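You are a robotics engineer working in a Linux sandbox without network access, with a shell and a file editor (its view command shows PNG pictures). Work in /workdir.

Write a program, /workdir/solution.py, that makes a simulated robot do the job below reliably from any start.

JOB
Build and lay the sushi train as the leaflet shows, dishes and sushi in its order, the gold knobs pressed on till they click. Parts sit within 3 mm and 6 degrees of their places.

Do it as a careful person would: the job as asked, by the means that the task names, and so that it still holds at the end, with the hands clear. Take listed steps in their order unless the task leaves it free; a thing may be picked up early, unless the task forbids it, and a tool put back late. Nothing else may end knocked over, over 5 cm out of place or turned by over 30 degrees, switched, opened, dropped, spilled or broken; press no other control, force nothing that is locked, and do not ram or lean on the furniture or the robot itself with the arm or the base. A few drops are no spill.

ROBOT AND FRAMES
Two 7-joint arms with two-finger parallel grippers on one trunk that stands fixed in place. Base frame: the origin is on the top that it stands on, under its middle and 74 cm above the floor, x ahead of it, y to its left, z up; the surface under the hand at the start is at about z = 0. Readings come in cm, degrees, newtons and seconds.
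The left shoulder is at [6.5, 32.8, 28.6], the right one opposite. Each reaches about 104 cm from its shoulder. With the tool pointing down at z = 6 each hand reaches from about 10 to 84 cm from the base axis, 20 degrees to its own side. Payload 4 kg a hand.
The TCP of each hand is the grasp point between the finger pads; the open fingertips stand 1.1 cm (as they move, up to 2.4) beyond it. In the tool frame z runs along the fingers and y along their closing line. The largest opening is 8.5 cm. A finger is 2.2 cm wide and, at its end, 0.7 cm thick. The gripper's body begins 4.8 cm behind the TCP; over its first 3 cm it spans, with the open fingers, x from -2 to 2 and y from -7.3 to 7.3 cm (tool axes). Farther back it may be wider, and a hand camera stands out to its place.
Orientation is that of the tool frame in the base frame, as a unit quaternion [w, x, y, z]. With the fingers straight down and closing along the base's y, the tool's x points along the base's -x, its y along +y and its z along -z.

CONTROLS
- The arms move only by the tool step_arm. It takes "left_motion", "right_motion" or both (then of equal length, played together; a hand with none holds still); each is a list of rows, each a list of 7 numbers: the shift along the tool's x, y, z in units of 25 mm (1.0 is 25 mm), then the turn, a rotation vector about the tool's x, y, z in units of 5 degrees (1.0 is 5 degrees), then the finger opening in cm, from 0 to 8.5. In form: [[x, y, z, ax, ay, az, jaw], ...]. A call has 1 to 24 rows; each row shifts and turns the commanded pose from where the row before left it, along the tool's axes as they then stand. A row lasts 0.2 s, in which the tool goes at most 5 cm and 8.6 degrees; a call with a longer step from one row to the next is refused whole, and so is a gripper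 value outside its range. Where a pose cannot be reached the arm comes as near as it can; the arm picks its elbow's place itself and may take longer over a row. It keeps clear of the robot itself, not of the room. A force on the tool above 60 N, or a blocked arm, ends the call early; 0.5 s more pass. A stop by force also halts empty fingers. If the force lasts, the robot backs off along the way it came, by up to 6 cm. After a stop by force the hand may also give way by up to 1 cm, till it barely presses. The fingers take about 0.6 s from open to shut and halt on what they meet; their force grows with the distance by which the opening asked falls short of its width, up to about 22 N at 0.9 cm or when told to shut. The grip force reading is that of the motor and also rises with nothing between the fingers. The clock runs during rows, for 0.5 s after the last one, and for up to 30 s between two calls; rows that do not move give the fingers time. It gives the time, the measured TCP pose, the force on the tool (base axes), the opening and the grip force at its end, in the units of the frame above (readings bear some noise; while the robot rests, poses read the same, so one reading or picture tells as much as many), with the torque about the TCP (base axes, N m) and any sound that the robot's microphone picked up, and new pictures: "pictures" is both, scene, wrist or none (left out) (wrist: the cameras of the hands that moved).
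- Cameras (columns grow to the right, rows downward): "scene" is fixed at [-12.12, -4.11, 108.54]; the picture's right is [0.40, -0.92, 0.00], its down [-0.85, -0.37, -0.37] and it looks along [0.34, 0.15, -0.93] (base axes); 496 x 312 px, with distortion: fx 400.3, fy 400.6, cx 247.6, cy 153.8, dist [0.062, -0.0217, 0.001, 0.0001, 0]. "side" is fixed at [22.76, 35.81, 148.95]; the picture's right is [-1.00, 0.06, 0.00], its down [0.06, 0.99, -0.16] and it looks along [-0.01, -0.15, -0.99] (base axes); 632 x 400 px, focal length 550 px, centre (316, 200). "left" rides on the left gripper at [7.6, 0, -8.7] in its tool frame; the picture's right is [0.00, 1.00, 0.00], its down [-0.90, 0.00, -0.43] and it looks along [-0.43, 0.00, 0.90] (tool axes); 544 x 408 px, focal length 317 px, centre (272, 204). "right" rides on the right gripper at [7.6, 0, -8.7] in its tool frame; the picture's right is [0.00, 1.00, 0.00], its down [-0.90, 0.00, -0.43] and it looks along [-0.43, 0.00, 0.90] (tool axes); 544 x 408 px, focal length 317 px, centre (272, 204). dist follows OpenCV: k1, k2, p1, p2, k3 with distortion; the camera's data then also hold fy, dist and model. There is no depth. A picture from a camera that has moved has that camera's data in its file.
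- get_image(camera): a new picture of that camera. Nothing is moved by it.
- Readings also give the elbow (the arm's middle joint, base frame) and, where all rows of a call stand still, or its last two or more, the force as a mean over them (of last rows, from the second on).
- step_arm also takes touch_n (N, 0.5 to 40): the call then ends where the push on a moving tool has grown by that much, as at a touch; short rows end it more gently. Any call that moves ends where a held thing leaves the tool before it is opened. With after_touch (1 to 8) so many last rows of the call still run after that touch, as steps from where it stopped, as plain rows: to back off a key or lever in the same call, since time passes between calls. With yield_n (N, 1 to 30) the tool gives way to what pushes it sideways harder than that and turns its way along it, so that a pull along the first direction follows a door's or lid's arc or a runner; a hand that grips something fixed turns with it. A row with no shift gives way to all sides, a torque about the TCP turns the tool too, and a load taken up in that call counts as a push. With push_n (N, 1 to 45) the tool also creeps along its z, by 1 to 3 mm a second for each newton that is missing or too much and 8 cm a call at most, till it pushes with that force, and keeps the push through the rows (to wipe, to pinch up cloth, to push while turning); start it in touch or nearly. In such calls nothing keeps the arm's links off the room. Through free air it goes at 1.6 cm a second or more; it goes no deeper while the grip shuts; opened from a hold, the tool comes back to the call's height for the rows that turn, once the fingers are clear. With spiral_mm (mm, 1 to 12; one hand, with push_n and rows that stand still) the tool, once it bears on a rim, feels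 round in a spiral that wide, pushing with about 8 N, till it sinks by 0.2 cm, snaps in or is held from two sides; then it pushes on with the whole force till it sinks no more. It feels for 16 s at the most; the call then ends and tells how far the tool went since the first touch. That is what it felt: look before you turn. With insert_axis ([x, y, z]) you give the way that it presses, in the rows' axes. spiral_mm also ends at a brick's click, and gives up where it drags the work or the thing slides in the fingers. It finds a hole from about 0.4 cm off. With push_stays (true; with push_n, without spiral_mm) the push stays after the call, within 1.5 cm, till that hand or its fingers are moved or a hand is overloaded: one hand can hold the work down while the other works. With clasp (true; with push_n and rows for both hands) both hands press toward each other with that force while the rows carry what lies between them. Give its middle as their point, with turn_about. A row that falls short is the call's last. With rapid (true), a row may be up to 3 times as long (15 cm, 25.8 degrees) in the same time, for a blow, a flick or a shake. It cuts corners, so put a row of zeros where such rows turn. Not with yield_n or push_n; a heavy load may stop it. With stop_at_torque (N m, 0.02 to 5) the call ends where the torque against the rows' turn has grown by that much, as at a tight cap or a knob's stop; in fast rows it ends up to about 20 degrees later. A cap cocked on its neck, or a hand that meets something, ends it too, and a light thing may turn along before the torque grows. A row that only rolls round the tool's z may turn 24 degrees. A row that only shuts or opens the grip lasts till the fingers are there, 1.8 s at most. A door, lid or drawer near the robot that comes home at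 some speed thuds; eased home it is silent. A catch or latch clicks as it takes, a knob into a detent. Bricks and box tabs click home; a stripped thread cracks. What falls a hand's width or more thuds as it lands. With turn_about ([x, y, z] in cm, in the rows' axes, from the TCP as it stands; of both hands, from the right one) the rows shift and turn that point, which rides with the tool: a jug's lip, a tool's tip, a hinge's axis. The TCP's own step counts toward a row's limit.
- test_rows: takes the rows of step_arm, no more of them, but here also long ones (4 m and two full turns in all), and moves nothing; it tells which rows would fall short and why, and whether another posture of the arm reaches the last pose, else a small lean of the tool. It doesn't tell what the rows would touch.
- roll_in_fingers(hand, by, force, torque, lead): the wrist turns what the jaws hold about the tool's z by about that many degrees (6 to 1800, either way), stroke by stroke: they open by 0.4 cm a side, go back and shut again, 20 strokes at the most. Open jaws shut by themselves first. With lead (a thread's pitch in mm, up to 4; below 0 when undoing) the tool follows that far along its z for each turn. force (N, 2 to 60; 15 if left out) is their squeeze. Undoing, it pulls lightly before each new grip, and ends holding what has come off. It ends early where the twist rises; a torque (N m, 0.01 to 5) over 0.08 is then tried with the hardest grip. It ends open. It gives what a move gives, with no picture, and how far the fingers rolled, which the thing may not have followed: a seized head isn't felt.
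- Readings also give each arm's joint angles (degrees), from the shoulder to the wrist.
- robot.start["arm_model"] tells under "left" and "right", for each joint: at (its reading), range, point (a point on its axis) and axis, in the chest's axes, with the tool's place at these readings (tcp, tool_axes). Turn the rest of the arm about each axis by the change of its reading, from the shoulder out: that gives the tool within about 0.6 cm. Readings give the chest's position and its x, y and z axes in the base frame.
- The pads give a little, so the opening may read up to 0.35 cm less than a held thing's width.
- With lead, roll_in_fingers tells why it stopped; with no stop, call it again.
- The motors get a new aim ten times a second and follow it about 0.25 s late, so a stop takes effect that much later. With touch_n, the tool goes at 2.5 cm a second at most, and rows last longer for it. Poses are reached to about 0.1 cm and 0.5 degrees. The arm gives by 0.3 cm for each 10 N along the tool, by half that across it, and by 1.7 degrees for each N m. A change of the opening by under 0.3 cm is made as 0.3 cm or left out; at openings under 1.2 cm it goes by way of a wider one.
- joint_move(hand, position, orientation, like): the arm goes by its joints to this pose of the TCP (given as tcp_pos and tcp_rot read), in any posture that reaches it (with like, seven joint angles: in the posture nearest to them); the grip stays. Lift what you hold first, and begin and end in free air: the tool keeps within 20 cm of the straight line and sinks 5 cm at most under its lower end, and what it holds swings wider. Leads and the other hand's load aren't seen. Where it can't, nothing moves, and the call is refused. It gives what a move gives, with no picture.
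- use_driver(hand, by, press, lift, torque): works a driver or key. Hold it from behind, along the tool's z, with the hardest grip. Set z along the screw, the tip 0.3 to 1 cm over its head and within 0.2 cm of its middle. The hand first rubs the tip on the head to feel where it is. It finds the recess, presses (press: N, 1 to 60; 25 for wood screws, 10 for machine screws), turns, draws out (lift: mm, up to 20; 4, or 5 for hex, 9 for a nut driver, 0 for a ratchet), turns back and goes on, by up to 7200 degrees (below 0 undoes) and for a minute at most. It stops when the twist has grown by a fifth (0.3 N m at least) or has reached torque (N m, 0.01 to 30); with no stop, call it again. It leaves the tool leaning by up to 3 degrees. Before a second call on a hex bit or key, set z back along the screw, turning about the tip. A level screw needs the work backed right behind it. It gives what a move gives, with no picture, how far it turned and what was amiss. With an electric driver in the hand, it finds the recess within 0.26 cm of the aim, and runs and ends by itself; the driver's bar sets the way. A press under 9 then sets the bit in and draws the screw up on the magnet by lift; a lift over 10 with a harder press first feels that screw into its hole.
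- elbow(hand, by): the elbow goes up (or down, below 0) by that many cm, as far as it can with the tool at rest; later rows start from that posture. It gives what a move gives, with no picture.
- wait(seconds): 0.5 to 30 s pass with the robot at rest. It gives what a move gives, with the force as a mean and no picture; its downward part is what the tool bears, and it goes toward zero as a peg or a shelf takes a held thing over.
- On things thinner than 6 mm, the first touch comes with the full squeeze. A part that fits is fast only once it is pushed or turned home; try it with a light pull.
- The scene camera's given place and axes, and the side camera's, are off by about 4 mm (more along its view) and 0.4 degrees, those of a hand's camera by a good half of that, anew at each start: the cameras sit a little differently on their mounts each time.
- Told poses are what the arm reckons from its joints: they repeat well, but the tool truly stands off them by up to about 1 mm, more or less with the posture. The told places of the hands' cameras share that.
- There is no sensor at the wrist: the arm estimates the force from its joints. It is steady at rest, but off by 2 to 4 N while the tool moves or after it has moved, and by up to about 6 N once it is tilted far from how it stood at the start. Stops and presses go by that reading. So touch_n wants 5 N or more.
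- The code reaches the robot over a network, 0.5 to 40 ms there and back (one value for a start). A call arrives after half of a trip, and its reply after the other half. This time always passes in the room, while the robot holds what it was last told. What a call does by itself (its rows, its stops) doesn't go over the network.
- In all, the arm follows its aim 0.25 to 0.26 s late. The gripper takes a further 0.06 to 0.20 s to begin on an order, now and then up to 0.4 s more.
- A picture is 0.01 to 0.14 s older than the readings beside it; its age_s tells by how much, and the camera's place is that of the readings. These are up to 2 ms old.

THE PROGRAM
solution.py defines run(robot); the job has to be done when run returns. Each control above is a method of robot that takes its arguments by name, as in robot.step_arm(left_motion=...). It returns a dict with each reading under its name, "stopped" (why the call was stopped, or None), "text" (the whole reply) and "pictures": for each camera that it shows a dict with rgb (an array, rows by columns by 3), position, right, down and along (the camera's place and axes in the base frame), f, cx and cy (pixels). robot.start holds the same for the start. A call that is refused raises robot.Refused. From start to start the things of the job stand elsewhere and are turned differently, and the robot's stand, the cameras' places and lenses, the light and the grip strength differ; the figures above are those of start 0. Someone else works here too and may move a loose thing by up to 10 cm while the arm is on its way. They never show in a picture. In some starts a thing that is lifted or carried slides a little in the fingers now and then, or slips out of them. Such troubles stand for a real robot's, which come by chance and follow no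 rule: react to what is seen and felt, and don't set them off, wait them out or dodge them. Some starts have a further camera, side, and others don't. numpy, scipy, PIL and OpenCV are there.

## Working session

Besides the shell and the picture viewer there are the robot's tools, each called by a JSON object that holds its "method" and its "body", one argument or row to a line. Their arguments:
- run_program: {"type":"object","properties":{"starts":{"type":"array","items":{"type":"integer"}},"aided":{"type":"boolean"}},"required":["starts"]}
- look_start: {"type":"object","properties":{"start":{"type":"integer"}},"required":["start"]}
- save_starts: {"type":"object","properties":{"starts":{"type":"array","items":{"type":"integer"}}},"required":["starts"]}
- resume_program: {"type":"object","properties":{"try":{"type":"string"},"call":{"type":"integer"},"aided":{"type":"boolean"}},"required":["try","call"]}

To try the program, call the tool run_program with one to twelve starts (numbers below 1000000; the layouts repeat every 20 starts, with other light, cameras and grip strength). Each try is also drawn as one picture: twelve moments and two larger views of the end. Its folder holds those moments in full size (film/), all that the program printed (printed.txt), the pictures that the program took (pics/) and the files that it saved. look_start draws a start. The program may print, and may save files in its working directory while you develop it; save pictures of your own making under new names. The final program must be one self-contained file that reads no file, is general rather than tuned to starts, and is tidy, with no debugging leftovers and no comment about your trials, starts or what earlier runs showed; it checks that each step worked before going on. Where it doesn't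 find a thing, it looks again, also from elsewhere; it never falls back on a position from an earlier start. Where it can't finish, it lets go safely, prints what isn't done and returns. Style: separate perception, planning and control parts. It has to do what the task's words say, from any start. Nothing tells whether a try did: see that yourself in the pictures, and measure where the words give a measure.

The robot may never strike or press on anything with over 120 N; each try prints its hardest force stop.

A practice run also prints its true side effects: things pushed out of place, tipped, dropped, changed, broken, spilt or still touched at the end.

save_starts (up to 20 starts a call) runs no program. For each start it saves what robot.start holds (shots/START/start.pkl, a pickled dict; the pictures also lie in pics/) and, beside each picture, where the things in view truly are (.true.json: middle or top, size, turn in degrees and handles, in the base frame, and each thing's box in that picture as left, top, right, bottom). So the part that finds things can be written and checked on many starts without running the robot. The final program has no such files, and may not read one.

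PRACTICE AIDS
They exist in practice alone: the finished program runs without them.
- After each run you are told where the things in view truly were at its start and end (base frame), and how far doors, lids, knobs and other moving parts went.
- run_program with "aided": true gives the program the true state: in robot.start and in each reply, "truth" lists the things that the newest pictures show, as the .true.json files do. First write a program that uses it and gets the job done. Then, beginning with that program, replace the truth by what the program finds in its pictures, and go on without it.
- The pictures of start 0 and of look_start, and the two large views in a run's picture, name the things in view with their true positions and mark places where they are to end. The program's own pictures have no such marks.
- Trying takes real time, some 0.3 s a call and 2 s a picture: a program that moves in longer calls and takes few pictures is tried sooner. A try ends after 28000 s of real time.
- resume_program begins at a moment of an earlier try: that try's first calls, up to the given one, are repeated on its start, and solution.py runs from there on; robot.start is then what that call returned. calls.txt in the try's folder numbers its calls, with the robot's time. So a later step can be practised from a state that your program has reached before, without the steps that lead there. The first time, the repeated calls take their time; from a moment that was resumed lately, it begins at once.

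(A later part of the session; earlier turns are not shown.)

```bash
cd /workdir; sed -n 75,240p runs/046_start1050/calls.txt | awk '{printf "%s:%s%s ", $1, $2, ($4=="joint_move"?"J":"")}'; echo; ls runs/046_start1050/pics/*.png | xargs -n1 basename | tr '\n' ' '
```

```text
75:183.1J 76:184.3J 77:185.0 78:186.3 79:188.9 80:190.2 81:190.9 82:192.5 83:194.0J 84:195.6 85:197.3J 86:198.0 87:200.3J 88:201.1 89:204.6J 90:205.4 91:210.1 92:212.3J 93:213.1 94:214.2 95:216.8 96:217.9 97:218.6 98:220.2 99:223.1J 100:225.3 101:228.1 102:229.3 103:230.8 104:233.1J 105:233.8 106:237.1J 107:237.9 108:242.5 109:245.1J 110:245.8 111:246.9 112:249.5 113:250.6 114:251.3 115:252.9 116:253.8J 117:256.0 118:259.0 119:260.1 120:261.6 121:263.9J 122:264.6 123:268.0J 124:268.7 125:273.4 126:275.9J 127:276.7 128:278.0 129:280.6 130:281.9 131:282.6 132:284.2 133:285.1J 134:287.3 135:290.1 136:291.2 137:292.7 138:295.1J 139:295.8 140:299.1J 141:299.9 142:304.5 143:307.0J 144:307.8 145:309.1 146:311.6 147:313.0 148:313.7 149:315.3 150:316.1J 151:318.4 152:321.4 153:322.6 154:324.1 155:326.4J 156:327.1 157:330.4J 158:331.2 159:336.0 160:338.5J 161:339.2 162:340.6 163:343.1 164:344.5 165:345.2 166:346.8 167:347.6J 168:349.9 169:352.5 170:354.1 171:355.6 172:357.9J 173:358.6 174:362.0J 175:362.7 176:367.9 177:370.4J 178:371.1 179:372.3 180:374.8 181:376.1 182:376.9 183:378.4 184:379.3J 185:381.6 186:384.1 187:385.8 188:387.3 189:389.6J 190:390.4 191:393.7J 192:394.4 193:399.0 194:401.5J 195:402.2 196:403.3 197:405.9 198:407.2 199:408.0 200:409.5 201:410.4J 202:412.6 203:415.4 204:416.6 205:418.1 206:420.4J 207:421.1 208:424.5J 209:425.2 210:429.8 211:432.3J 212:433.0 213:434.3 214:436.9 215:438.2 216:439.0 217:440.5 218:441.4J 219:443.6 220:446.3 221:447.5 222:449.0 223:451.3J 224:452.0 225:455.3J 226:456.1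 227:460.6 228:463.1J 229:463.9 230:465.2 231:467.7 232:469.1 233:469.8 234:471.4 235:472.2J 236:474.4 237:477.4 238:478.7 239:480.3 240:484.9J 
000_left.png 000_right.png 000_scene.png 000_side.png 002_scene.png 004_scene.png 009_right.png 011_right.png 014_right.png 016_right.png 020_left.png 022_left.png 025_left.png 028_left.png 032_left.png 035_left.png 039_left.png 044_left.png 049_left.png 055_left.png 058_left.png 061_left.png 065_left.png 070_left.png 075_left.png 086_left.png 089_left.png 091_left.png 096_left.png 101_left.png 106_left.png 109_left.png 111_left.png 115_left.png 119_left.png 128_left.png 130_left.png 134_left.png 139_left.png 148_left.png 150_left.png 153_left.png 158_left.png 167_left.png 169_left.png 172_left.png 177_left.png 186_left.png 188_left.png 191_left.png 196_left.png 204_left.png 206_left.png 210_left.png 214_left.png 223_left.png 225_left.png 228_left.png 233_left.png 241_left.png 243_left.png 247_left.png 251_left.png 259_left.png 262_left.png 265_left.png 269_left.png 
```

View /workdir/runs/046_start1050/film.png

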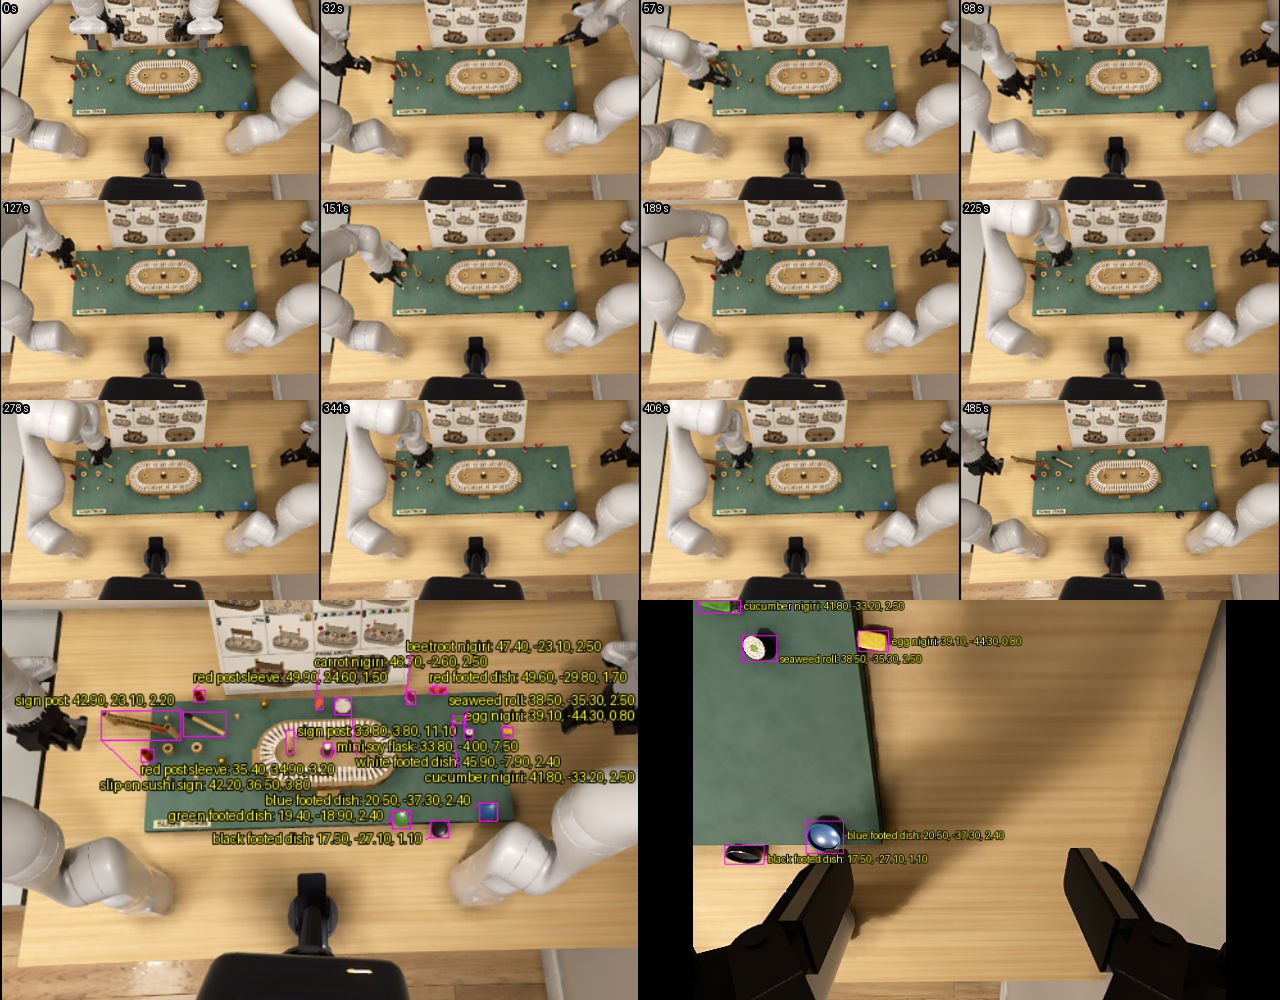

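```bash
cd /workdir && cat src/60_planning.py
```

```text
# ======================================================================================
# Planning: postures, routes, viewpoints and grasps
# ======================================================================================

SWIVELS = np.array([0, -15, 15, -30, 30, -48, 48])
HOVER, SPARES, RELEASE = 5.0, (1.6, 0.7), 0.7

Stance = namedtuple('Stance', 'hand tool joints')
Grasp = namedtuple('Grasp', 'part hand hold width opening hover')
Grasp.__doc__ = """hold: the part's pose in the tool frame; hover: the stance from which the hand comes at it."""


def crowding(gap, least, ample):
    """A cost that is zero for an ample gap, rises to one and is infinite below the least."""
    return np.where(gap < least, np.inf, np.clip((ample - gap) / (ample - least), 0, 1) ** 2)


def leaning_cost(tools):
    """A cost that grows with the tool's lean from straight down, and is infinite beyond the most."""
    lean = 180 - tilt_of(tools)
    return np.where(lean < 63, lean / 40 + (lean / 48) ** 3, np.inf)


def cheapest(options, complaint):
    """Of pairs of a cost and a choice, the choice that costs least."""
    options = [option for option in options if np.isfinite(option[0])]
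    if not options:
        raise NoWay(complaint)
    return min(options, key=lambda option: option[0])[1]


def shortest_path(lengths):
    """Nodes of the shortest way from node 0 to node 1, or None."""
    best, before = np.full(len(lengths), np.inf), {}
    best[0], waiting = 0, set(range(len(lengths)))
    while 1 in waiting:
        node = min(waiting, key=lambda k: best[k])
        if np.isinf(best[node]):
            return None
        waiting.remove(node)
        for k in np.flatnonzero(best[node] + lengths[node] < best):
            best[k], before[k] = best[node] + lengths[node, k], node
    path = [1]
    while path[0]:
        path.insert(0, int(before[path[0]]))
    return path


def in_stages(start, goal):
    """Stances that divide a swing so that each tilts the hand only a little; a loaded arm then goes straight."""
    tools = forward_kinematics(goal.hand, np.linspace(start, goal.joints, 20))[2]
    tilting = np.degrees(np.linalg.norm(np.diff(tools[:, 2, :3], axis=0), axis=1).sum())
    stages = np.linspace(start, goal.joints, 2 + int(tilting / 21))[1:-1]
    return [Stance(goal.hand, forward_kinematics(goal.hand, joints)[2], joints) for joints in stages] + [goal]


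def load_spheres(kind, hold):
    """Spheres, in the tool frame, that cover a held part."""
    rows = []
    for solid in placed(hold, kind.solids):
        half = solid.half + [solid.radius, solid.radius, 0]
        size = max(half.min(), 0.7)
        grids = [np.linspace(-1, 1, 2 * int(h / size) - 1) * (h - size) if h >= 2 * size else [0] for h in half]
        radius = np.linalg.norm(np.where(half >= 2 * size, np.minimum(half, size), half))
        rows += [(*centre, radius) for centre in apply(solid.pose, list(product(*grids)))]
    return np.array(rows)


def gripping(grip, azimuth, pitch, offset, depth):
    """The tool's pose(s) in the frame of a part that it grips."""
    return (grip.frame @ turn('z', azimuth) @ turn('y', pitch) @ DOWN
            @ shift(offset, 0, depth - fingertip(grip.width)))


def grip_styles(grip, pose, offsets):
    """The ways to use a grip from above, in batches with the plainest first: prices, holds and their styles.

    Holds of one style are alike when it comes to setting the part down.
    """
    rows = np.array(list(product(grip.azimuths, range(-180, 180, 10), offsets, grip.depths)))
    tools = gripping(grip, *rows.T)
    roll, ranks = np.abs(pose @ tools)[:, 2, 1], np.arange(len(rows)) % len(grip.depths)
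    prices = leaning_cost(pose @ tools) + 8 * roll ** 2 + 4.8 * rows[:, 2] ** 2 + 0.8 * ranks
    order = [k for k in np.argsort(prices.round(3), kind='stable') if np.isfinite(prices[k]) and roll[k] < 0.3]
    batches = [order[k:k + 24] for k in range(0, len(order), 24)]
    if tilt_of(pose) < 1:
        rows[:, 0] = grip.azimuths[0]
    return [(prices[batch], inverse(tools[batch]), rows[batch]) for batch in batches]


def end_grips(kind, along=4.0):
    """Grips across a part's height, for one that lies on its side; along: how far from the sign's middle."""
    if kind is SIGN:
        return [Grip(shift(x) @ turn('x', 90), kind.height, (0, 180), (0.4, 0.1)) for x in (-along, along)]
    return [Grip(turn('x', 90), kind.height, (0, 180), (0.35, 0.15))] if kind.height < 6 else []


def fittings(kind, goal):
    """Placements into a goal pose. A placement gives, for a hold, tool poses and what each of them costs."""
    poses = goal @ turn('z', np.arange(0, 360, kind.period or 15))
    return lambda hold: (poses @ inverse(hold), np.zeros(len(poses)))


class Roadmap:
    """Free stances of one arm, joined by swings that are straight in the joints; the first two are a move's ends."""

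    def __init__(self, planner, start, goal, spheres):
        scene = planner.scene
        self.planner, self.hand, self.spheres = planner, goal.hand, spheres
        self.solids = scene.things() + scene.ground() + planner.surroundings(goal.hand) + MOUNTS
        self.nodes, self.verdicts = [start, goal], {}
        self.margins = [min(gap - 0.15, 1.5) for gap in self.gaps(np.array([start.joints, goal.joints]))]

    def gaps(self, joints):
        centres = apply(forward_kinematics(self.hand, joints)[2], self.spheres[:, :3])
        return np.minimum(clearance(self.solids, centres, self.spheres[:, 3], 2.0),
                          self.planner.limb_gap(self.hand, joints))

    def add(self, joints):
        """Take in a stance if it is free; tells whether it is."""
        tool = forward_kinematics(self.hand, joints)[2]
        free = (tool[2, 2] < -0.42 and tool[2, 3] < 34 and ((joints > JOINT_LOW) & (joints < JOINT_HIGH)).all()
                and not self.planner.is_barred(self.hand, joints) and self.gaps(joints[None])[0] > 1.7)
        if free:
            self.nodes.append(Stance(self.hand, tool, joints))
            self.margins.append(1.5)
        return free

    def clear(self, i, j):
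        """Whether the swing between two nodes keeps its distance; for a moment it may be as tight as a move's end."""
        if (i, j) not in self.verdicts:
            start, way = self.nodes[i].joints, self.nodes[j].joints - self.nodes[i].joints
            steps = np.linspace(0, 1, 3 + int(np.abs(way)[:6].max() / 1.2 + abs(way[6]) / 6))
            gaps, least = self.gaps(start + steps[:, None] * way), min(self.margins[i], self.margins[j])
            self.verdicts[i, j] = self.verdicts[j, i] = gaps.min() >= least and np.median(gaps) >= min(least + 0.7, 1.5)
        return self.verdicts[i, j]

    def shortest(self, among):
        """The stances along the shortest clear way that leads through some of these nodes, or None."""
        nodes = [self.nodes[k] for k in among]
        joints, places = np.array([node.joints for node in nodes]), np.array([origin(node.tool) for node in nodes])
        lengths = (np.abs(joints[:, None] - joints).max(-1) + np.linalg.norm(places[:, None] - places, axis=-1)
                   + 25 + places[:, 2] / 2)
        while path := shortest_path(lengths):
            blocked = next(((i, j) for i, j in zip(path, path[1:]) if not self.clear(among[i], among[j])), None)
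            if blocked is None:
                return [nodes[k] for k in path[1:]]
            lengths[blocked] = lengths[blocked[::-1]] = np.inf
        return None

    def explore(self):
        """Grow random trees from both ends until they meet; tells the ends and the nodes on the way between them."""
        trees = [{0: []}, {1: []}]
        for _ in range(2000):
            own, other_side = (self.nodes[RANDOM.choice(list(tree))].joints for tree in trees)
            tip = self.extend(trees[0], own + RANDOM.random() ** 2 * (other_side - own) + RANDOM.normal(0, 16, 7), 2)
            other_tip = self.extend(trees[1], self.nodes[tip].joints, 8)
            if self.clear(tip, other_tip):
                return [0, 1] + trees[0][tip] + trees[1][other_tip]
            trees.reverse()
        return [0, 1]

    def extend(self, tree, aim, steps):
        """Grow a tree, which lists the way to each of its nodes, towards some joint angles; tells the last node."""
        tip = min(tree, key=lambda k: np.linalg.norm(self.nodes[k].joints - aim))
        for _ in range(steps):
            way, new = aim - self.nodes[tip].joints, len(self.nodes)
            if not (self.add(self.nodes[tip].joints + way / max(np.abs(way).max() / 18, 1.2)) and self.clear(tip, new)):
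                break
            tree[new], tip = tree[tip] + [new], new
        return tip


class Planner:
    """Finds collision-free ways for either arm in the scene as it is believed to be."""

    def __init__(self, scene, arms, other_joints):
        """other_joints tells, for a hand, how its arm stands while the other one works."""
        self.scene, self.arms, self.other_joints = scene, arms, other_joints

    def surroundings(self, hand):
        joints = self.other_joints(other(hand))
        return self.scene.room() + TRUNK + ([] if joints is None else arm_solids(other(hand), joints))

    def limb_gap(self, hand, joints):
        elbow, wrist, tool = forward_kinematics(hand, joints)
        gap = clearance(self.surroundings(hand) + [TABLE], limb_centres(hand, elbow, wrist), LIMB_RADIUS)
        return np.minimum(gap, folding_gap(hand, elbow, tool) - 1)

    def is_barred(self, hand, joints):
        barred = np.reshape(self.arms.barred[hand], (-1, 7))
        return (np.abs(joints[..., None, :] - barred).max(-1) < 10).any(-1)

    def postures(self, hand, tools):
        """Joint angles (n x k x 7) and a cost (n) for n straight moves through k tool poses each."""
        joints = inverse_kinematics(hand, tools[:, None], SWIVELS[:, None])
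        valid = (np.ptp(joints, axis=2) < 45).all(-1) & ~self.is_barred(hand, joints[:, :, 0])
        cost = np.full(valid.shape, np.inf)
        if valid.any():
            spare = np.minimum(joints[valid] - JOINT_LOW, JOINT_HIGH - joints[valid]).min((1, 2))
            cost[valid] = 2 * crowding(self.limb_gap(hand, joints[valid]).min(1), 1.0, 5) + crowding(spare, 0, 12)
        cost += (SWIVELS / 50) ** 2
        return joints[np.arange(len(tools)), cost.argmin(1)], cost.min(1)

    def hand_cost(self, hand, tools, opening, things, least=0.15, ample=1.0):
        """Cost of the hand's nearness to anything at each tool pose."""
        spheres = hand_spheres(opening)
        centres, radii = apply(tools, spheres[:, :3]), spheres[:, 3]
        body = np.where(spheres[:, 2] < -4, 0.35, 0.0)
        return (crowding(clearance(things, centres, radii + body, ample), least, ample)
                + crowding(clearance(self.surroundings(hand), centres, radii + 3 * body, 2.0), 0.3, 2.0)
                + crowding(clearance(self.scene.ground(), centres, radii + body, 0.4), 0.08, 0.2))

    def effort(self, hand, joints):
        return np.abs(joints - self.arms.joints(hand)).max(-1) / 180

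    def stance(self, hand, tools):
        """The easiest stance at one of some tool poses."""
        joints, cost = self.postures(hand, tools[:, None])
        return cheapest([(c, Stance(hand, tool, q[0])) for c, tool, q in zip(cost, tools, joints)],
                        f'no posture for the {hand} arm')

    def parking(self, hand):
        places = self.scene.board @ shift(np.array([-3, 1, -7]), 47 * SIDE[hand], 22)
        return self.stance(hand, places @ turn('z', 180) @ DOWN)

    def route(self, goal, spheres):
        """Stances to swing through, so that the spheres on the tool and the arm stay clear."""
        hand = goal.hand
        roadmap = Roadmap(self, Stance(hand, self.arms.tool(hand), self.arms.joints(hand)), goal, spheres)
        if roadmap.clear(0, 1):
            return [goal]
        for joints in self.waypoints(roadmap.nodes[0], goal):
            roadmap.add(joints)
        path = roadmap.shortest(range(len(roadmap.nodes))) or roadmap.shortest(roadmap.explore())
        if not path:
            self.arms.bar(goal)
            raise Barred(f'no clear route for the {hand} hand')
        return path

    def waypoints(self, start, goal):
        """Joint angles above a move's ends, between them and on the way so far."""
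        hand, tools, middle = goal.hand, [], (origin(start.tool) + origin(goal.tool)) / 2
        for end in (start.tool, goal.tool):
            level = turn('z', heading_of(end[:3, 1]) - 90) @ DOWN
            tools += [moved_to(end, [*end[:2, 3], z]) for z in (17, 21.5, 26, 30) if z > end[2, 3] + 1]
            tools += [raised(end, 4), raised(end, -5), raised(end, -11)]
            for x, y in (middle[:2], end[:2, 3] - [7, 0], (self.scene.board[0, 3] - 10, middle[1]),
                         (self.scene.board[0, 3] - 12, end[1, 3])):
                tools += [moved_to(level, [x, y, height]) for height in (15, 20, 24, 28)]
        joints, cost = self.postures(hand, np.array(tools)[:, None])
        return [stance.joints for stance in self.arms.trail[hand][-8:]] + list(joints[np.isfinite(cost), 0])

    def viewpoint(self, target, reach, hands=HANDS, best_slant=20, headings=range(0, 360, 20), apart=(), part=None):
        """A stance from which a hand's camera sees the target, from a direction unlike those in apart."""
        heading, slant, stretch = np.array(list(product(headings, (-15, 0, 10, 20, 30, 42, 55), (1, 1.2, 1.45)))).T
        tools = turn('z', heading) @ turn('y', 25.5 - slant) @ DOWN
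        cameras = tools @ CAMERA_MOUNT
        sight = unit(cameras[:, :3, 2] - 0.05 * cameras[:, :3, 1])
        tools = moved_to(tools, target - (reach * stretch)[:, None] * sight - origin(cameras))
        rays = target - sight[:, None] * np.linspace(2.2, 15, 20)[:, None]
        common = 3 * (stretch - 1) + 4 * np.clip(1.2 - clearance(self.scene.things(part), rays, 0, 1.2), 0, 1.5)
        common += ((slant - best_slant) / 22) ** 2
        for direction in apart:
            common += 16 * np.clip(sight @ unit(direction) - 0.75, 0, 1)
        options = []
        for hand in hands:
            joints, cost = self.postures(hand, tools[:, None])
            fit = np.isfinite(cost)
            if fit.any():
                cost = (cost + common + self.effort(hand, joints[:, 0]))[fit] + self.hand_cost(
                    hand, tools[fit], self.arms.jaw[hand], self.scene.things(), 1.5, 3.0)
                cost += self.crossing(hand, target)
                options.append((cost.min(), Stance(hand, tools[fit][cost.argmin()], joints[fit][cost.argmin(), 0])))
        return cheapest(options, 'no place to look from')

    def crossing(self, hand, point):
        """Cost of reaching over to the other hand's side."""
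        return 0.04 * max(0, -SIDE[hand] * (point[1] - self.scene.board[1, 3]))

    def descents(self, hand, tools, width, spare, rise, things, own=()):
        """Cost and hover joints of coming straight down to each tool pose, with the jaws round a part and in sight."""
        joints, cost = self.postures(hand, np.stack([raised(tools, rise), tools], 1))
        for height, opening, solids in ((0, width, things), (0, width + spare, things),
                                        (rise / 3, width + spare, things), (rise, width + spare, [*things, *own])):
            fit = np.isfinite(cost)
            if fit.any():
                cost[fit] += self.hand_cost(hand, raised(tools[fit], height), opening, solids)
        tips, eyes = apply(tools, fingertip(width) * EZ), origin(raised(tools, rise) @ CAMERA_MOUNT)
        rays = np.concatenate([np.linspace(start, eyes, 12, axis=1)[:, 3:] for start in (tips, tips + rise * EZ)], 1)
        return cost + np.clip(1.2 - clearance(things, rays, 0.0, 1.2), 0, 2), joints[:, 0]

    def deliveries(self, part, hand, hold, width, placements, rise):
        """Tool poses that set a held part down, their costs and the joints that hover above them."""
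        tools, costs = placements(hold)
        costs = costs + leaning_cost(tools)
        fit = np.isfinite(costs)
        if not fit.any():
            return tools[:0], costs[:0], []
        cost, joints = self.descents(hand, tools[fit], width, RELEASE, rise, self.scene.things(part))
        return tools[fit], cost + costs[fit], joints

    def delivery(self, grasp, placements, rise):
        """The stance from which a held part is lowered by rise into the best of some placements."""
        tools, costs, joints = self.deliveries(grasp.part, grasp.hand, grasp.hold, grasp.width, placements, rise)
        return cheapest([(cost + self.effort(grasp.hand, q), Stance(grasp.hand, raised(tool, rise), q))
                         for tool, cost, q in zip(tools, costs, joints)], f'no way to set the {grasp.part.name} down')

    def grasp(self, part, grips, placements=None, rise=HOVER, offsets=(0, -0.5, 0.5), spares=SPARES):
        """The best grasp of a part that also suits one of the placements.

        offsets: from the middle of the pads; spares: how much wider than the part the jaws may come down.
        """
        things, options = self.scene.things(part), [(np.inf, None)]
        poses = [part.pose] + [part.pose @ turn('x', 180)] * bool(part.kind.flips and tilt_of(part.pose) > 45)

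        @lru_cache(maxsize=None)
        def onward_cost(hand, number, *style):
            hold = inverse(gripping(grips[number], *style))
            return min(self.deliveries(part, hand, hold, grips[number].width, placements, rise)[1], default=np.inf)

        batches = [(*batch, number, pose) for number, grip in enumerate(grips) for pose in poses
                   for batch in grip_styles(grip, pose, offsets)]
        for (prices, holds, styles, number, pose), hand, spare in product(
                sorted(batches, key=lambda batch: batch[0][0]), HANDS, spares):
            width, prices = grips[number].width, prices + self.crossing(hand, origin(pose)) + 0.7 * (spare < 1)
            if prices[0] >= options[-1][0]:
                continue
            tools = pose @ inverse(holds)
            costs, joints = self.descents(hand, tools, width, spare, HOVER, things, part.solids())
            costs = np.nan_to_num(costs + prices + self.effort(hand, joints), nan=np.inf, posinf=np.inf)
            for k in np.argsort(costs):
                if costs[k] < options[-1][0] and placements:
                    costs[k] += onward_cost(hand, number, *styles[k])
                if costs[k] < options[-1][0]:
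                    hover = Stance(hand, raised(tools[k], HOVER), joints[k])
                    options.append((costs[k], Grasp(part, hand, holds[k], width, width + spare, hover)))
        return cheapest(options, f'no way to grasp the {part.name}')

    def free_spots(self, part, near, count=4):
        """Points on the board with the most room round them, and a cost for each."""
        grid = np.array([(x, s * y, BOARD_TOP) for x in range(-11, 12, 2) for y in range(19, 36, 2) for s in (-1, 1)])
        points = apply(self.scene.board, grid)
        solids = self.scene.things(part) + placed(self.scene.board, [LABEL])
        room = clearance(solids, points[:, None] + EZ / 2, 0.0, 9.0)
        costs = (9 - room) / 3 + np.linalg.norm(points - near, axis=1) / 25
        costs += np.clip(part.radius + 2 - (BOARD_HALF - np.abs(grid[:, :2])).min(1), 0, 9) / 6
        spots = []
        for k in np.argsort(costs):
            if len(spots) < count and all(np.linalg.norm(points[k] - point) > 6.5 for point, _ in spots):
                spots.append((points[k], costs[k] / 2))
        return spots

    def restings(self, part, near, up=EZ):
        """Placements on a free spot of the board, with about this direction of the part upward."""
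        things, spots = self.scene.things(part), self.free_spots(part, near)
        heading, lean = np.array(list(product(range(0, 360, 30), range(-60, 61, 10)))).T
        turns = turn('z', heading) @ turn('y', lean) @ DOWN
        foot = part.hull[part.hull[:, 2] < part.hull[:, 2].min() + 0.02]
        slack = 0.6 * np.degrees(np.arctan2(foot[:, 1].max(), part.kind.height / 2)) if up[2] > 0.9 else 15

        def placements(hold):
            misses = np.degrees(np.arccos(np.clip((turns @ hold)[:, 2, :3] @ up, -1, 1))) / slack
            poses = np.concatenate([moved_to(turns[misses < 1] @ hold, point) for point, _ in spots])
            costs = np.concatenate([2 * misses[misses < 1] ** 2 + cost for _, cost in spots])
            if len(poses):
                poses = raised(poses, BOARD_TOP - apply(poses, part.hull)[..., 2].min(1))
                points = apply(poses, part.hull[::4])
                costs += crowding(clearance(things, points, 0.0, 3.0), 1.2, 3.0)
                costs[(self.scene.level(points, 1.5) != BOARD_TOP).any(1)] = np.inf
            return poses @ inverse(hold), costs

        return placements

    def righting(self, part):
        """A grasp and placements that stand a part upright on the board or, failing that, bring it into the open."""
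        near, up = origin(part.pose), part.pose[2, :3]
        choices = [(part.kind.grips, EZ)]
        if tilt_of(part.pose) > 150 and part.kind.name != 'dish':
            choices += [(part.kind.grips, EY), (part.kind.grips, EX)]
        if tilt_of(part.pose) > 45:
            choices += [(part.kind.grips, up), (end_grips(part.kind), up)]
        for offsets, (grips, way) in product(((0, -0.5, 0.5), (-0.85, 0.85)), choices):
            placements = self.restings(part, near, way)
            try:
                return self.grasp(part, grips, placements, offsets=offsets), placements
            except NoWay:
                continue
        raise NoWay(f'no way to grasp the {part.name}')

    def dragging(self, part):
        """A stance with the shut fingers above a part that lies hemmed in, and a shift that draws it into the open."""
        points, ways, things = apply(part.pose, part.hull), circle(3, 0, 16), self.scene.things(part)
        solids = things + self.scene.room() + TRUNK + MOUNTS + self.scene.ground()[1:] * bool(points[:, 2].min() < 1)
        way = ways[sum(clearance(solids, points + share * ways[:, None]) / share for share in (0.3, 1)).argmax()]
        top = part.pose[2, 3] + 0.25 if part.kind is SIGN else points[:, 2].max()
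        tools = shift(*part.pose[:2, 3], top + fingertip(0)) @ turn('z', np.arange(0, 360, 15)) @ DOWN
        options = []
        for hand in HANDS:
            costs, joints = self.descents(hand, tools, 0, 0, HOVER, things)
            costs += self.descents(hand, shift(*way) @ tools, 0, 0, HOVER, things)[0] + self.effort(hand, joints)
            options += [(cost, Stance(hand, raised(tool, HOVER), q)) for cost, tool, q in zip(costs, tools, joints)]
        return cheapest(options, f'no way to get at the {part.name}'), way

    def handover(self, grasp):
        """A stance that offers the sign, held by a tube's ends, and the other hand's hold of its panel there."""
        giver, taker, grip = grasp.hand, other(grasp.hand), SIGN.grips[0]
        points = [point for point, _ in self.free_spots(grasp.part, origin(self.arms.tool(giver)))]
        poses = np.array([shift(*point[:2], z) @ turn('z', heading) @ turn('x', roll) for point in points
                          for z in (9, 14) for heading in range(0, 360, 15) for roll in (-45, 45)])
        poses = poses[(poses[:, 1, 2] * SIDE[taker] > 0.5) & ((poses @ inverse(grasp.hold))[:, 2, 2] < -0.5)]
        things, giving = self.scene.things(), poses @ inverse(grasp.hold)
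        joints, common = self.postures(giver, np.stack([giving, giving @ shift(z=-HOVER)], 1))
        common += (self.hand_cost(giver, giving, grasp.opening, things, 1.0, 3.0) + poses[:, 2, 3] / 10
                   + crowding(clearance(things, apply(poses, grasp.part.hull[::4])), 1.5, 3.0))
        options = []
        for azimuth in grip.azimuths:
            hold = inverse(gripping(grip, azimuth, 0, 0, grip.depths[0]))
            taking = poses @ inverse(hold)
            costs = (common + self.postures(taker, np.stack([taking @ shift(z=-HOVER), taking], 1))[1]
                     + self.hand_cost(taker, taking, 3.0, things, 1.0, 3.0))
            options += [(cost, (Stance(giver, tool, q[0]), hold)) for cost, tool, q in zip(costs, giving, joints)]
        return cheapest(options, 'no place to hand the sign over')
```

```bash
cd /workdir && python3 mont.py v/m.png 4 0.85 runs/046_start1050/pics/{089,091,096,101,106,109,111,115,119,128,130,134}_left.png; sed -n 1,112p src/35_part_model.py; cat src/30_site_model.py
```

```text
# ======================================================================================
# Models: the parts. A part's frame lies at its middle, z up, x along its length.
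# ======================================================================================

Skin = namedtuple('Skin', 'points facets surfaces weights')
Skin.__doc__ = """Points on a part's hull; of each the outward area vector, the number of its surface and its weight."""
Grip = namedtuple('Grip', 'frame width azimuths depths')
Grip.__doc__ = """A point between the pads, the turns about its z at which the pads may close along its y,
and how far it may lie behind the fingertips."""
Kind = namedtuple('Kind', 'name height lofts solids grips squeeze period flips rests marks')
Kind.__doc__ = """squeeze: by how much the jaws are asked to fall short of its width (0: it is soft); period: the turn
about z that leaves it the same (0: any); flips: either end may be up; rests: the ways in which it can lie;
marks: the place, paint and size of spots by which it is noticed."""

ROUND = circle(1, 0, 24)[:, :2]
OBLONG = np.array([(1, -0.8), (1, 0.8), (0.9, 1), (-0.9, 1), (-1, 0.8), (-1, -0.8), (-0.9, -1), (0.9, -1)])
ALL_ROUND = tuple(range(0, 360, 15))
EMPHASIS = {'cap white': 3, 'cap rice white': 1.7, 'ink card': 2, 'black ink card wood': 1.5, 'red red': 4}
UPRIGHT, ON_SIDE, ON_END, UPSIDE_DOWN = (0, 0, 0), (90, 0, 0), (0, 90, 0), (180, 0, 0)


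def loft(section, rows, place=shift()):
    """Rings of a section, from rows of size (or two half sizes), height and the paint up to that ring."""
    rings = [apply(place, np.c_[section * size, np.full(len(section), height)]) for size, height, _ in rows]
    return tuple((lower, upper, row[2]) for lower, upper, row in zip(rings, rings[1:], rows[1:]))


def upright_solid(radius, height):
    return [cylinder(0, 0, radius, -height / 2, height / 2)]


def tube_loft(outer, inner, half, paint, bore, place=shift()):
    return loft(ROUND, [(0, -half, None), (inner, -half, bore), (outer, -half, paint), (outer, half, paint),
                        (inner, half, paint), (0, half, bore)], place)


def sign_lofts():
    """Both tubes, and the panel as patches: its edges and on either face the card, the word and the fish."""
    def patch(place, left, right, low, high, paint):
        return (*(apply(place, [(left, 0, z), (right, 0, z)]) for z in (low, high)), paint)
    lofts = [band for x in (-POST_Y, POST_Y) for band in tube_loft(0.8, 0.57, 2.3, 'card table', 'ink card', shift(x))]
    for half_turn in (0, 180):
        face = turn('z', half_turn) @ shift(0, -0.25)
        lofts += [patch(face, -7, 7, low, high, 'card wood') for low, high in ((-2.3, -1), (1, 2.3))]
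        lofts += [patch(face, left, right, -1, 1, paint) for left, right, paint in (
            (-7, -6.1, 'card wood'), (-6.1, 2.1, 'black ink card wood'), (2.1, 3.2, 'card wood'), (3.2, 5.2, 'red red'),
            (5.2, 6.35, 'red card wood'), (6.35, 7, 'card wood'))]
        lofts.append(patch(turn('x', half_turn + 90) @ shift(0, -2.3), -7, 7, -0.25, 0.25, 'ink card'))
    return tuple(lofts)


def dish_kind(paint):
    rows = [(0, -0.65, None), (1.08, -0.65, paint), (1.79, -0.1, paint), (1.8, 0.63, paint), (1.58, 0.63, paint),
            (0, 0.63, paint)]
    return Kind('dish', 1.3, loft(ROUND, rows), upright_solid(1.8, 1.3),
                [Grip(shift(z=0.25), 3.57, ALL_ROUND, (0.5, 0.25, 0.9))], 0.6, 0, False, (UPRIGHT, UPSIDE_DOWN),
                [((0, 0, 0), paint, 1.8)])


def nigiri_kind(paint):
    rows = [(0, -0.8, None), ((0.98, 0.54), -0.8, 'rice'), ((1.13, 0.63), 0.4, 'rice'), ((1.14, 0.63), 0.78, paint),
            (0, 0.78, paint)]
    return Kind('nigiri', 1.6, loft(OBLONG, rows), [box(shift(), 1.15, 0.65, 0.8)],
                [Grip(shift(z=0.5), 1.26, (0, 180), (0.35, 0.15)), Grip(shift(z=0.5), 2.29, (90, 270), (0.35, 0.15))],
                0.32, 180, False, (UPRIGHT, ON_SIDE, ON_END, UPSIDE_DOWN),
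                [((0, 0, 0.5), paint, 0.7), ((0, 0, -0.2), 'rice', 0.8)])


FLASK = Kind('flask', 3.6,
             loft(ROUND, [(0, -1.8, None), (0.93, -1.8, 'soy'), (0.99, -1.55, 'soy'), (0.99, -0.15, 'soy'),
                          (0.6, 0.92, 'soy'), (0.62, 1.8, 'cap rice white'), (0, 1.8, 'cap white')]),
             upright_solid(1.0, 3.6), [Grip(shift(z=-0.4), 1.97, ALL_ROUND, (0.6, 0.3))],
             0.6, 0, False, (UPRIGHT, ON_SIDE, (101, 0, 0)),
             [((0, 0, 1.4), 'cap', 0.7), ((0, 0, -0.5), 'soy', 1.0)])
POST = Kind('post', 10.8,
            loft(ROUND, [(0, -5.4, None), (0.5, -5.4, 'ink'), (0.5, -2.8, 'ink'), (0.5, 5.25, 'wood'),
                         (0.38, 5.4, 'wood'), (0, 5.4, 'wood')]),
            upright_solid(0.5, 10.8), [Grip(shift(z=2.0), 1.0, ALL_ROUND, (1.6, 0.8, 0.3))],
            1.0, 0, False, (UPRIGHT, ON_END), [((0, 0, 5), 'wood', 0.7), ((0, 0, -3.5), 'ink', 0.6)])
SLEEVE = Kind('sleeve', 3.0, tube_loft(0.89, 0.56, 1.5, 'red', 'red ink'), upright_solid(0.9, 3.0),
              [Grip(shift(z=0.7), 1.77, ALL_ROUND, (0.6, 0.3))], 0.6, 0, True, (UPRIGHT, ON_SIDE),
              [((0, 0, 0), 'red', 1.4)])
SIGN = Kind('sign', 4.6, sign_lofts(),
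            [box(shift(), 7.0, 0.3, 2.3)] + [cylinder(x, 0, 0.8, -2.3, 2.3) for x in (-POST_Y, POST_Y)],
            [Grip(shift(z=0.7), 0.49, (0, 180), (1.4,))], 0.49, 180, False, (UPRIGHT, ON_SIDE),
            [((POST_Y, 0, 2.3), 'ink', 0.7), ((-4.2, 0, 0), 'red', 1.0), ((4, 0, 2.3), 'card', 0.5)])
KNOB = Kind('knob', 2.2,
            loft(ROUND, [(0, -1.1, None), (0.52, -1.1, 'gold ink'), (0.72, -1.1, 'gold'), (1.0, -0.52, 'gold'),
                         (1.0, 0.1, 'gold'), (0.84, 0.65, 'gold'), (0.55, 0.98, 'gold'), (0, 1.1, 'gold')]),
            upright_solid(1.0, 2.2), [Grip(shift(z=-0.15), 1.99, ALL_ROUND, (0.6, 0.3))],
            1.0, 0, False, (UPRIGHT, ON_SIDE), [((0, 0, 0), 'gold', 1.4)])
ROLL = Kind('roll', 1.5,
            loft(ROUND, [(0, -0.75, None), (0.86, -0.75, 'nori'), (0.86, 0.77, 'nori'), (0.79, 0.77, 'nori rice'),
                         (0.26, 0.77, 'rice'), (0, 0.77, 'rice cucumber')]),
            upright_solid(0.9, 1.5), [Grip(shift(z=0.4), 1.7, ALL_ROUND, (0.35, 0.15))],
            0, 0, False, (UPRIGHT, ON_SIDE, UPSIDE_DOWN), [((0, 0, 0.7), 'rice', 1.0), ((0, 0, 0), 'nori', 0.9)])


def skin_of(kind, surfaces, spacing):
    """Points spread evenly over a part, about that far apart; on a large part they are sparser."""
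    bands = []
    for lower, upper, paint in kind.lofts:
        if len(lower) > 2:
            lower, upper = np.vstack([lower, lower[:1]]), np.vstack([upper, upper[:1]])
        facets = np.cross(upper[1:] - lower[:-1], upper[:-1] - lower[1:]) / 2
        bands.append((lower, upper, paint, np.linalg.norm(facets, axis=1)))
    total, pieces = sum(areas.sum() for *_, areas in bands), []
    for lower, upper, paint, areas in bands:
        number = max(int(areas.sum() / spacing ** 2 * min(1, 80 / total)), 5)
        steps = np.arange(number) + 0.5
        around = np.interp(steps / number * areas.sum(), np.r_[0, areas.cumsum()], np.arange(len(areas) + 1))
        k, part, rise = around.astype(int), (around % 1)[:, None], (steps * 0.618034 % 1)[:, None]
# ======================================================================================
# Models: the work place (in the frame of the green board) and the belt base (in its own)
# ======================================================================================

BOARD_HALF, BOARD_TOP = np.array([15.0, 39.0]), 1.7
SEARCH_HALF = np.array([29.0, 52.0])
BASE_RADIUS, BASE_HALF_LENGTH, BASE_PLAY = 7.4, 7.5, 0.65
DECK_TOP, BELT_TOP, SEAT_TOP, SOCKET_TOP = 5.7, 6.22, 6.5, 7.5
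BELT_RADIUS, POST_Y = 5.2, 7.8
SLATS, SLAT_PHASE = 62, 0.005
HOLDERS = ((3.0, 28.3), (3.0, 34.5))
PEGS = ((-3.6, 28.3), (-3.6, 34.5), (10.5, 19.8), (10.5, 35.3))
SEATS = ((0.0, 12.7), (-5.2, 6.0), (-5.2, 0.0), (-5.2, -6.0), (0.0, -12.7))
LEAFLET_SIZE, LEAFLET_SLOPE = (29.7, 42.0), 60.0

TABLE = box(shift(0, 0, -5), 100, 150, 5)
BOARD = box(shift(0, 0, BOARD_TOP / 2), *BOARD_HALF, BOARD_TOP / 2)
LABEL = box(shift(-13.5, 31, BOARD_TOP), 1.3, 6.1, 0.01)
WALLS = [box(shift(0, -79, 50), 100, 10, 100), box(shift(52, 0, 50), 10, 150, 100),
         box(shift(36, 0, 109.5), 30, 150, 50)]
BOARD_FITTINGS = ([cylinder(x, y, 1.05, BOARD_TOP, 3.6) for x, y in HOLDERS]
                  + [cylinder(x, y, 0.45, BOARD_TOP, 3.1) for x, y in PEGS]
                  + [box(shift(0, y, 2.7), 2.5, 0.55, 1) for y in (-15.5, 15.5)]
                  + [box(shift(x, 0, 2.7), 0.55, 2.5, 1) for x in (-8, 8)])
BASE_SOLIDS = ([cylinder(0, 0, BASE_RADIUS, BOARD_TOP, DECK_TOP, BASE_HALF_LENGTH)]
               + [box(shift(x, 0, 5.95), 1.65, 11.5, 0.28) for x in (-BELT_RADIUS, BELT_RADIUS)]
               + [box(shift(0, y, 5.95), 4.5, 2.0, 0.28) for y in (-12.4, 12.4)]
               + [cylinder(0, y, 1.0, DECK_TOP, SOCKET_TOP) for y in (-POST_Y, POST_Y)]
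               + [cylinder(x, y, 1.6, BELT_TOP, SEAT_TOP) for x, y in SEATS]
               + [cylinder(0, 0, 1.42, DECK_TOP, 6.1)])


def leaflet_solid(foot):
    """The leaflet and its stand, from the pose of the middle of its lower edge."""
    height, width = LEAFLET_SIZE
    return box(foot @ turn('y', -LEAFLET_SLOPE) @ shift(height / 2, 0, -5), height / 2, width / 2, 5)
```

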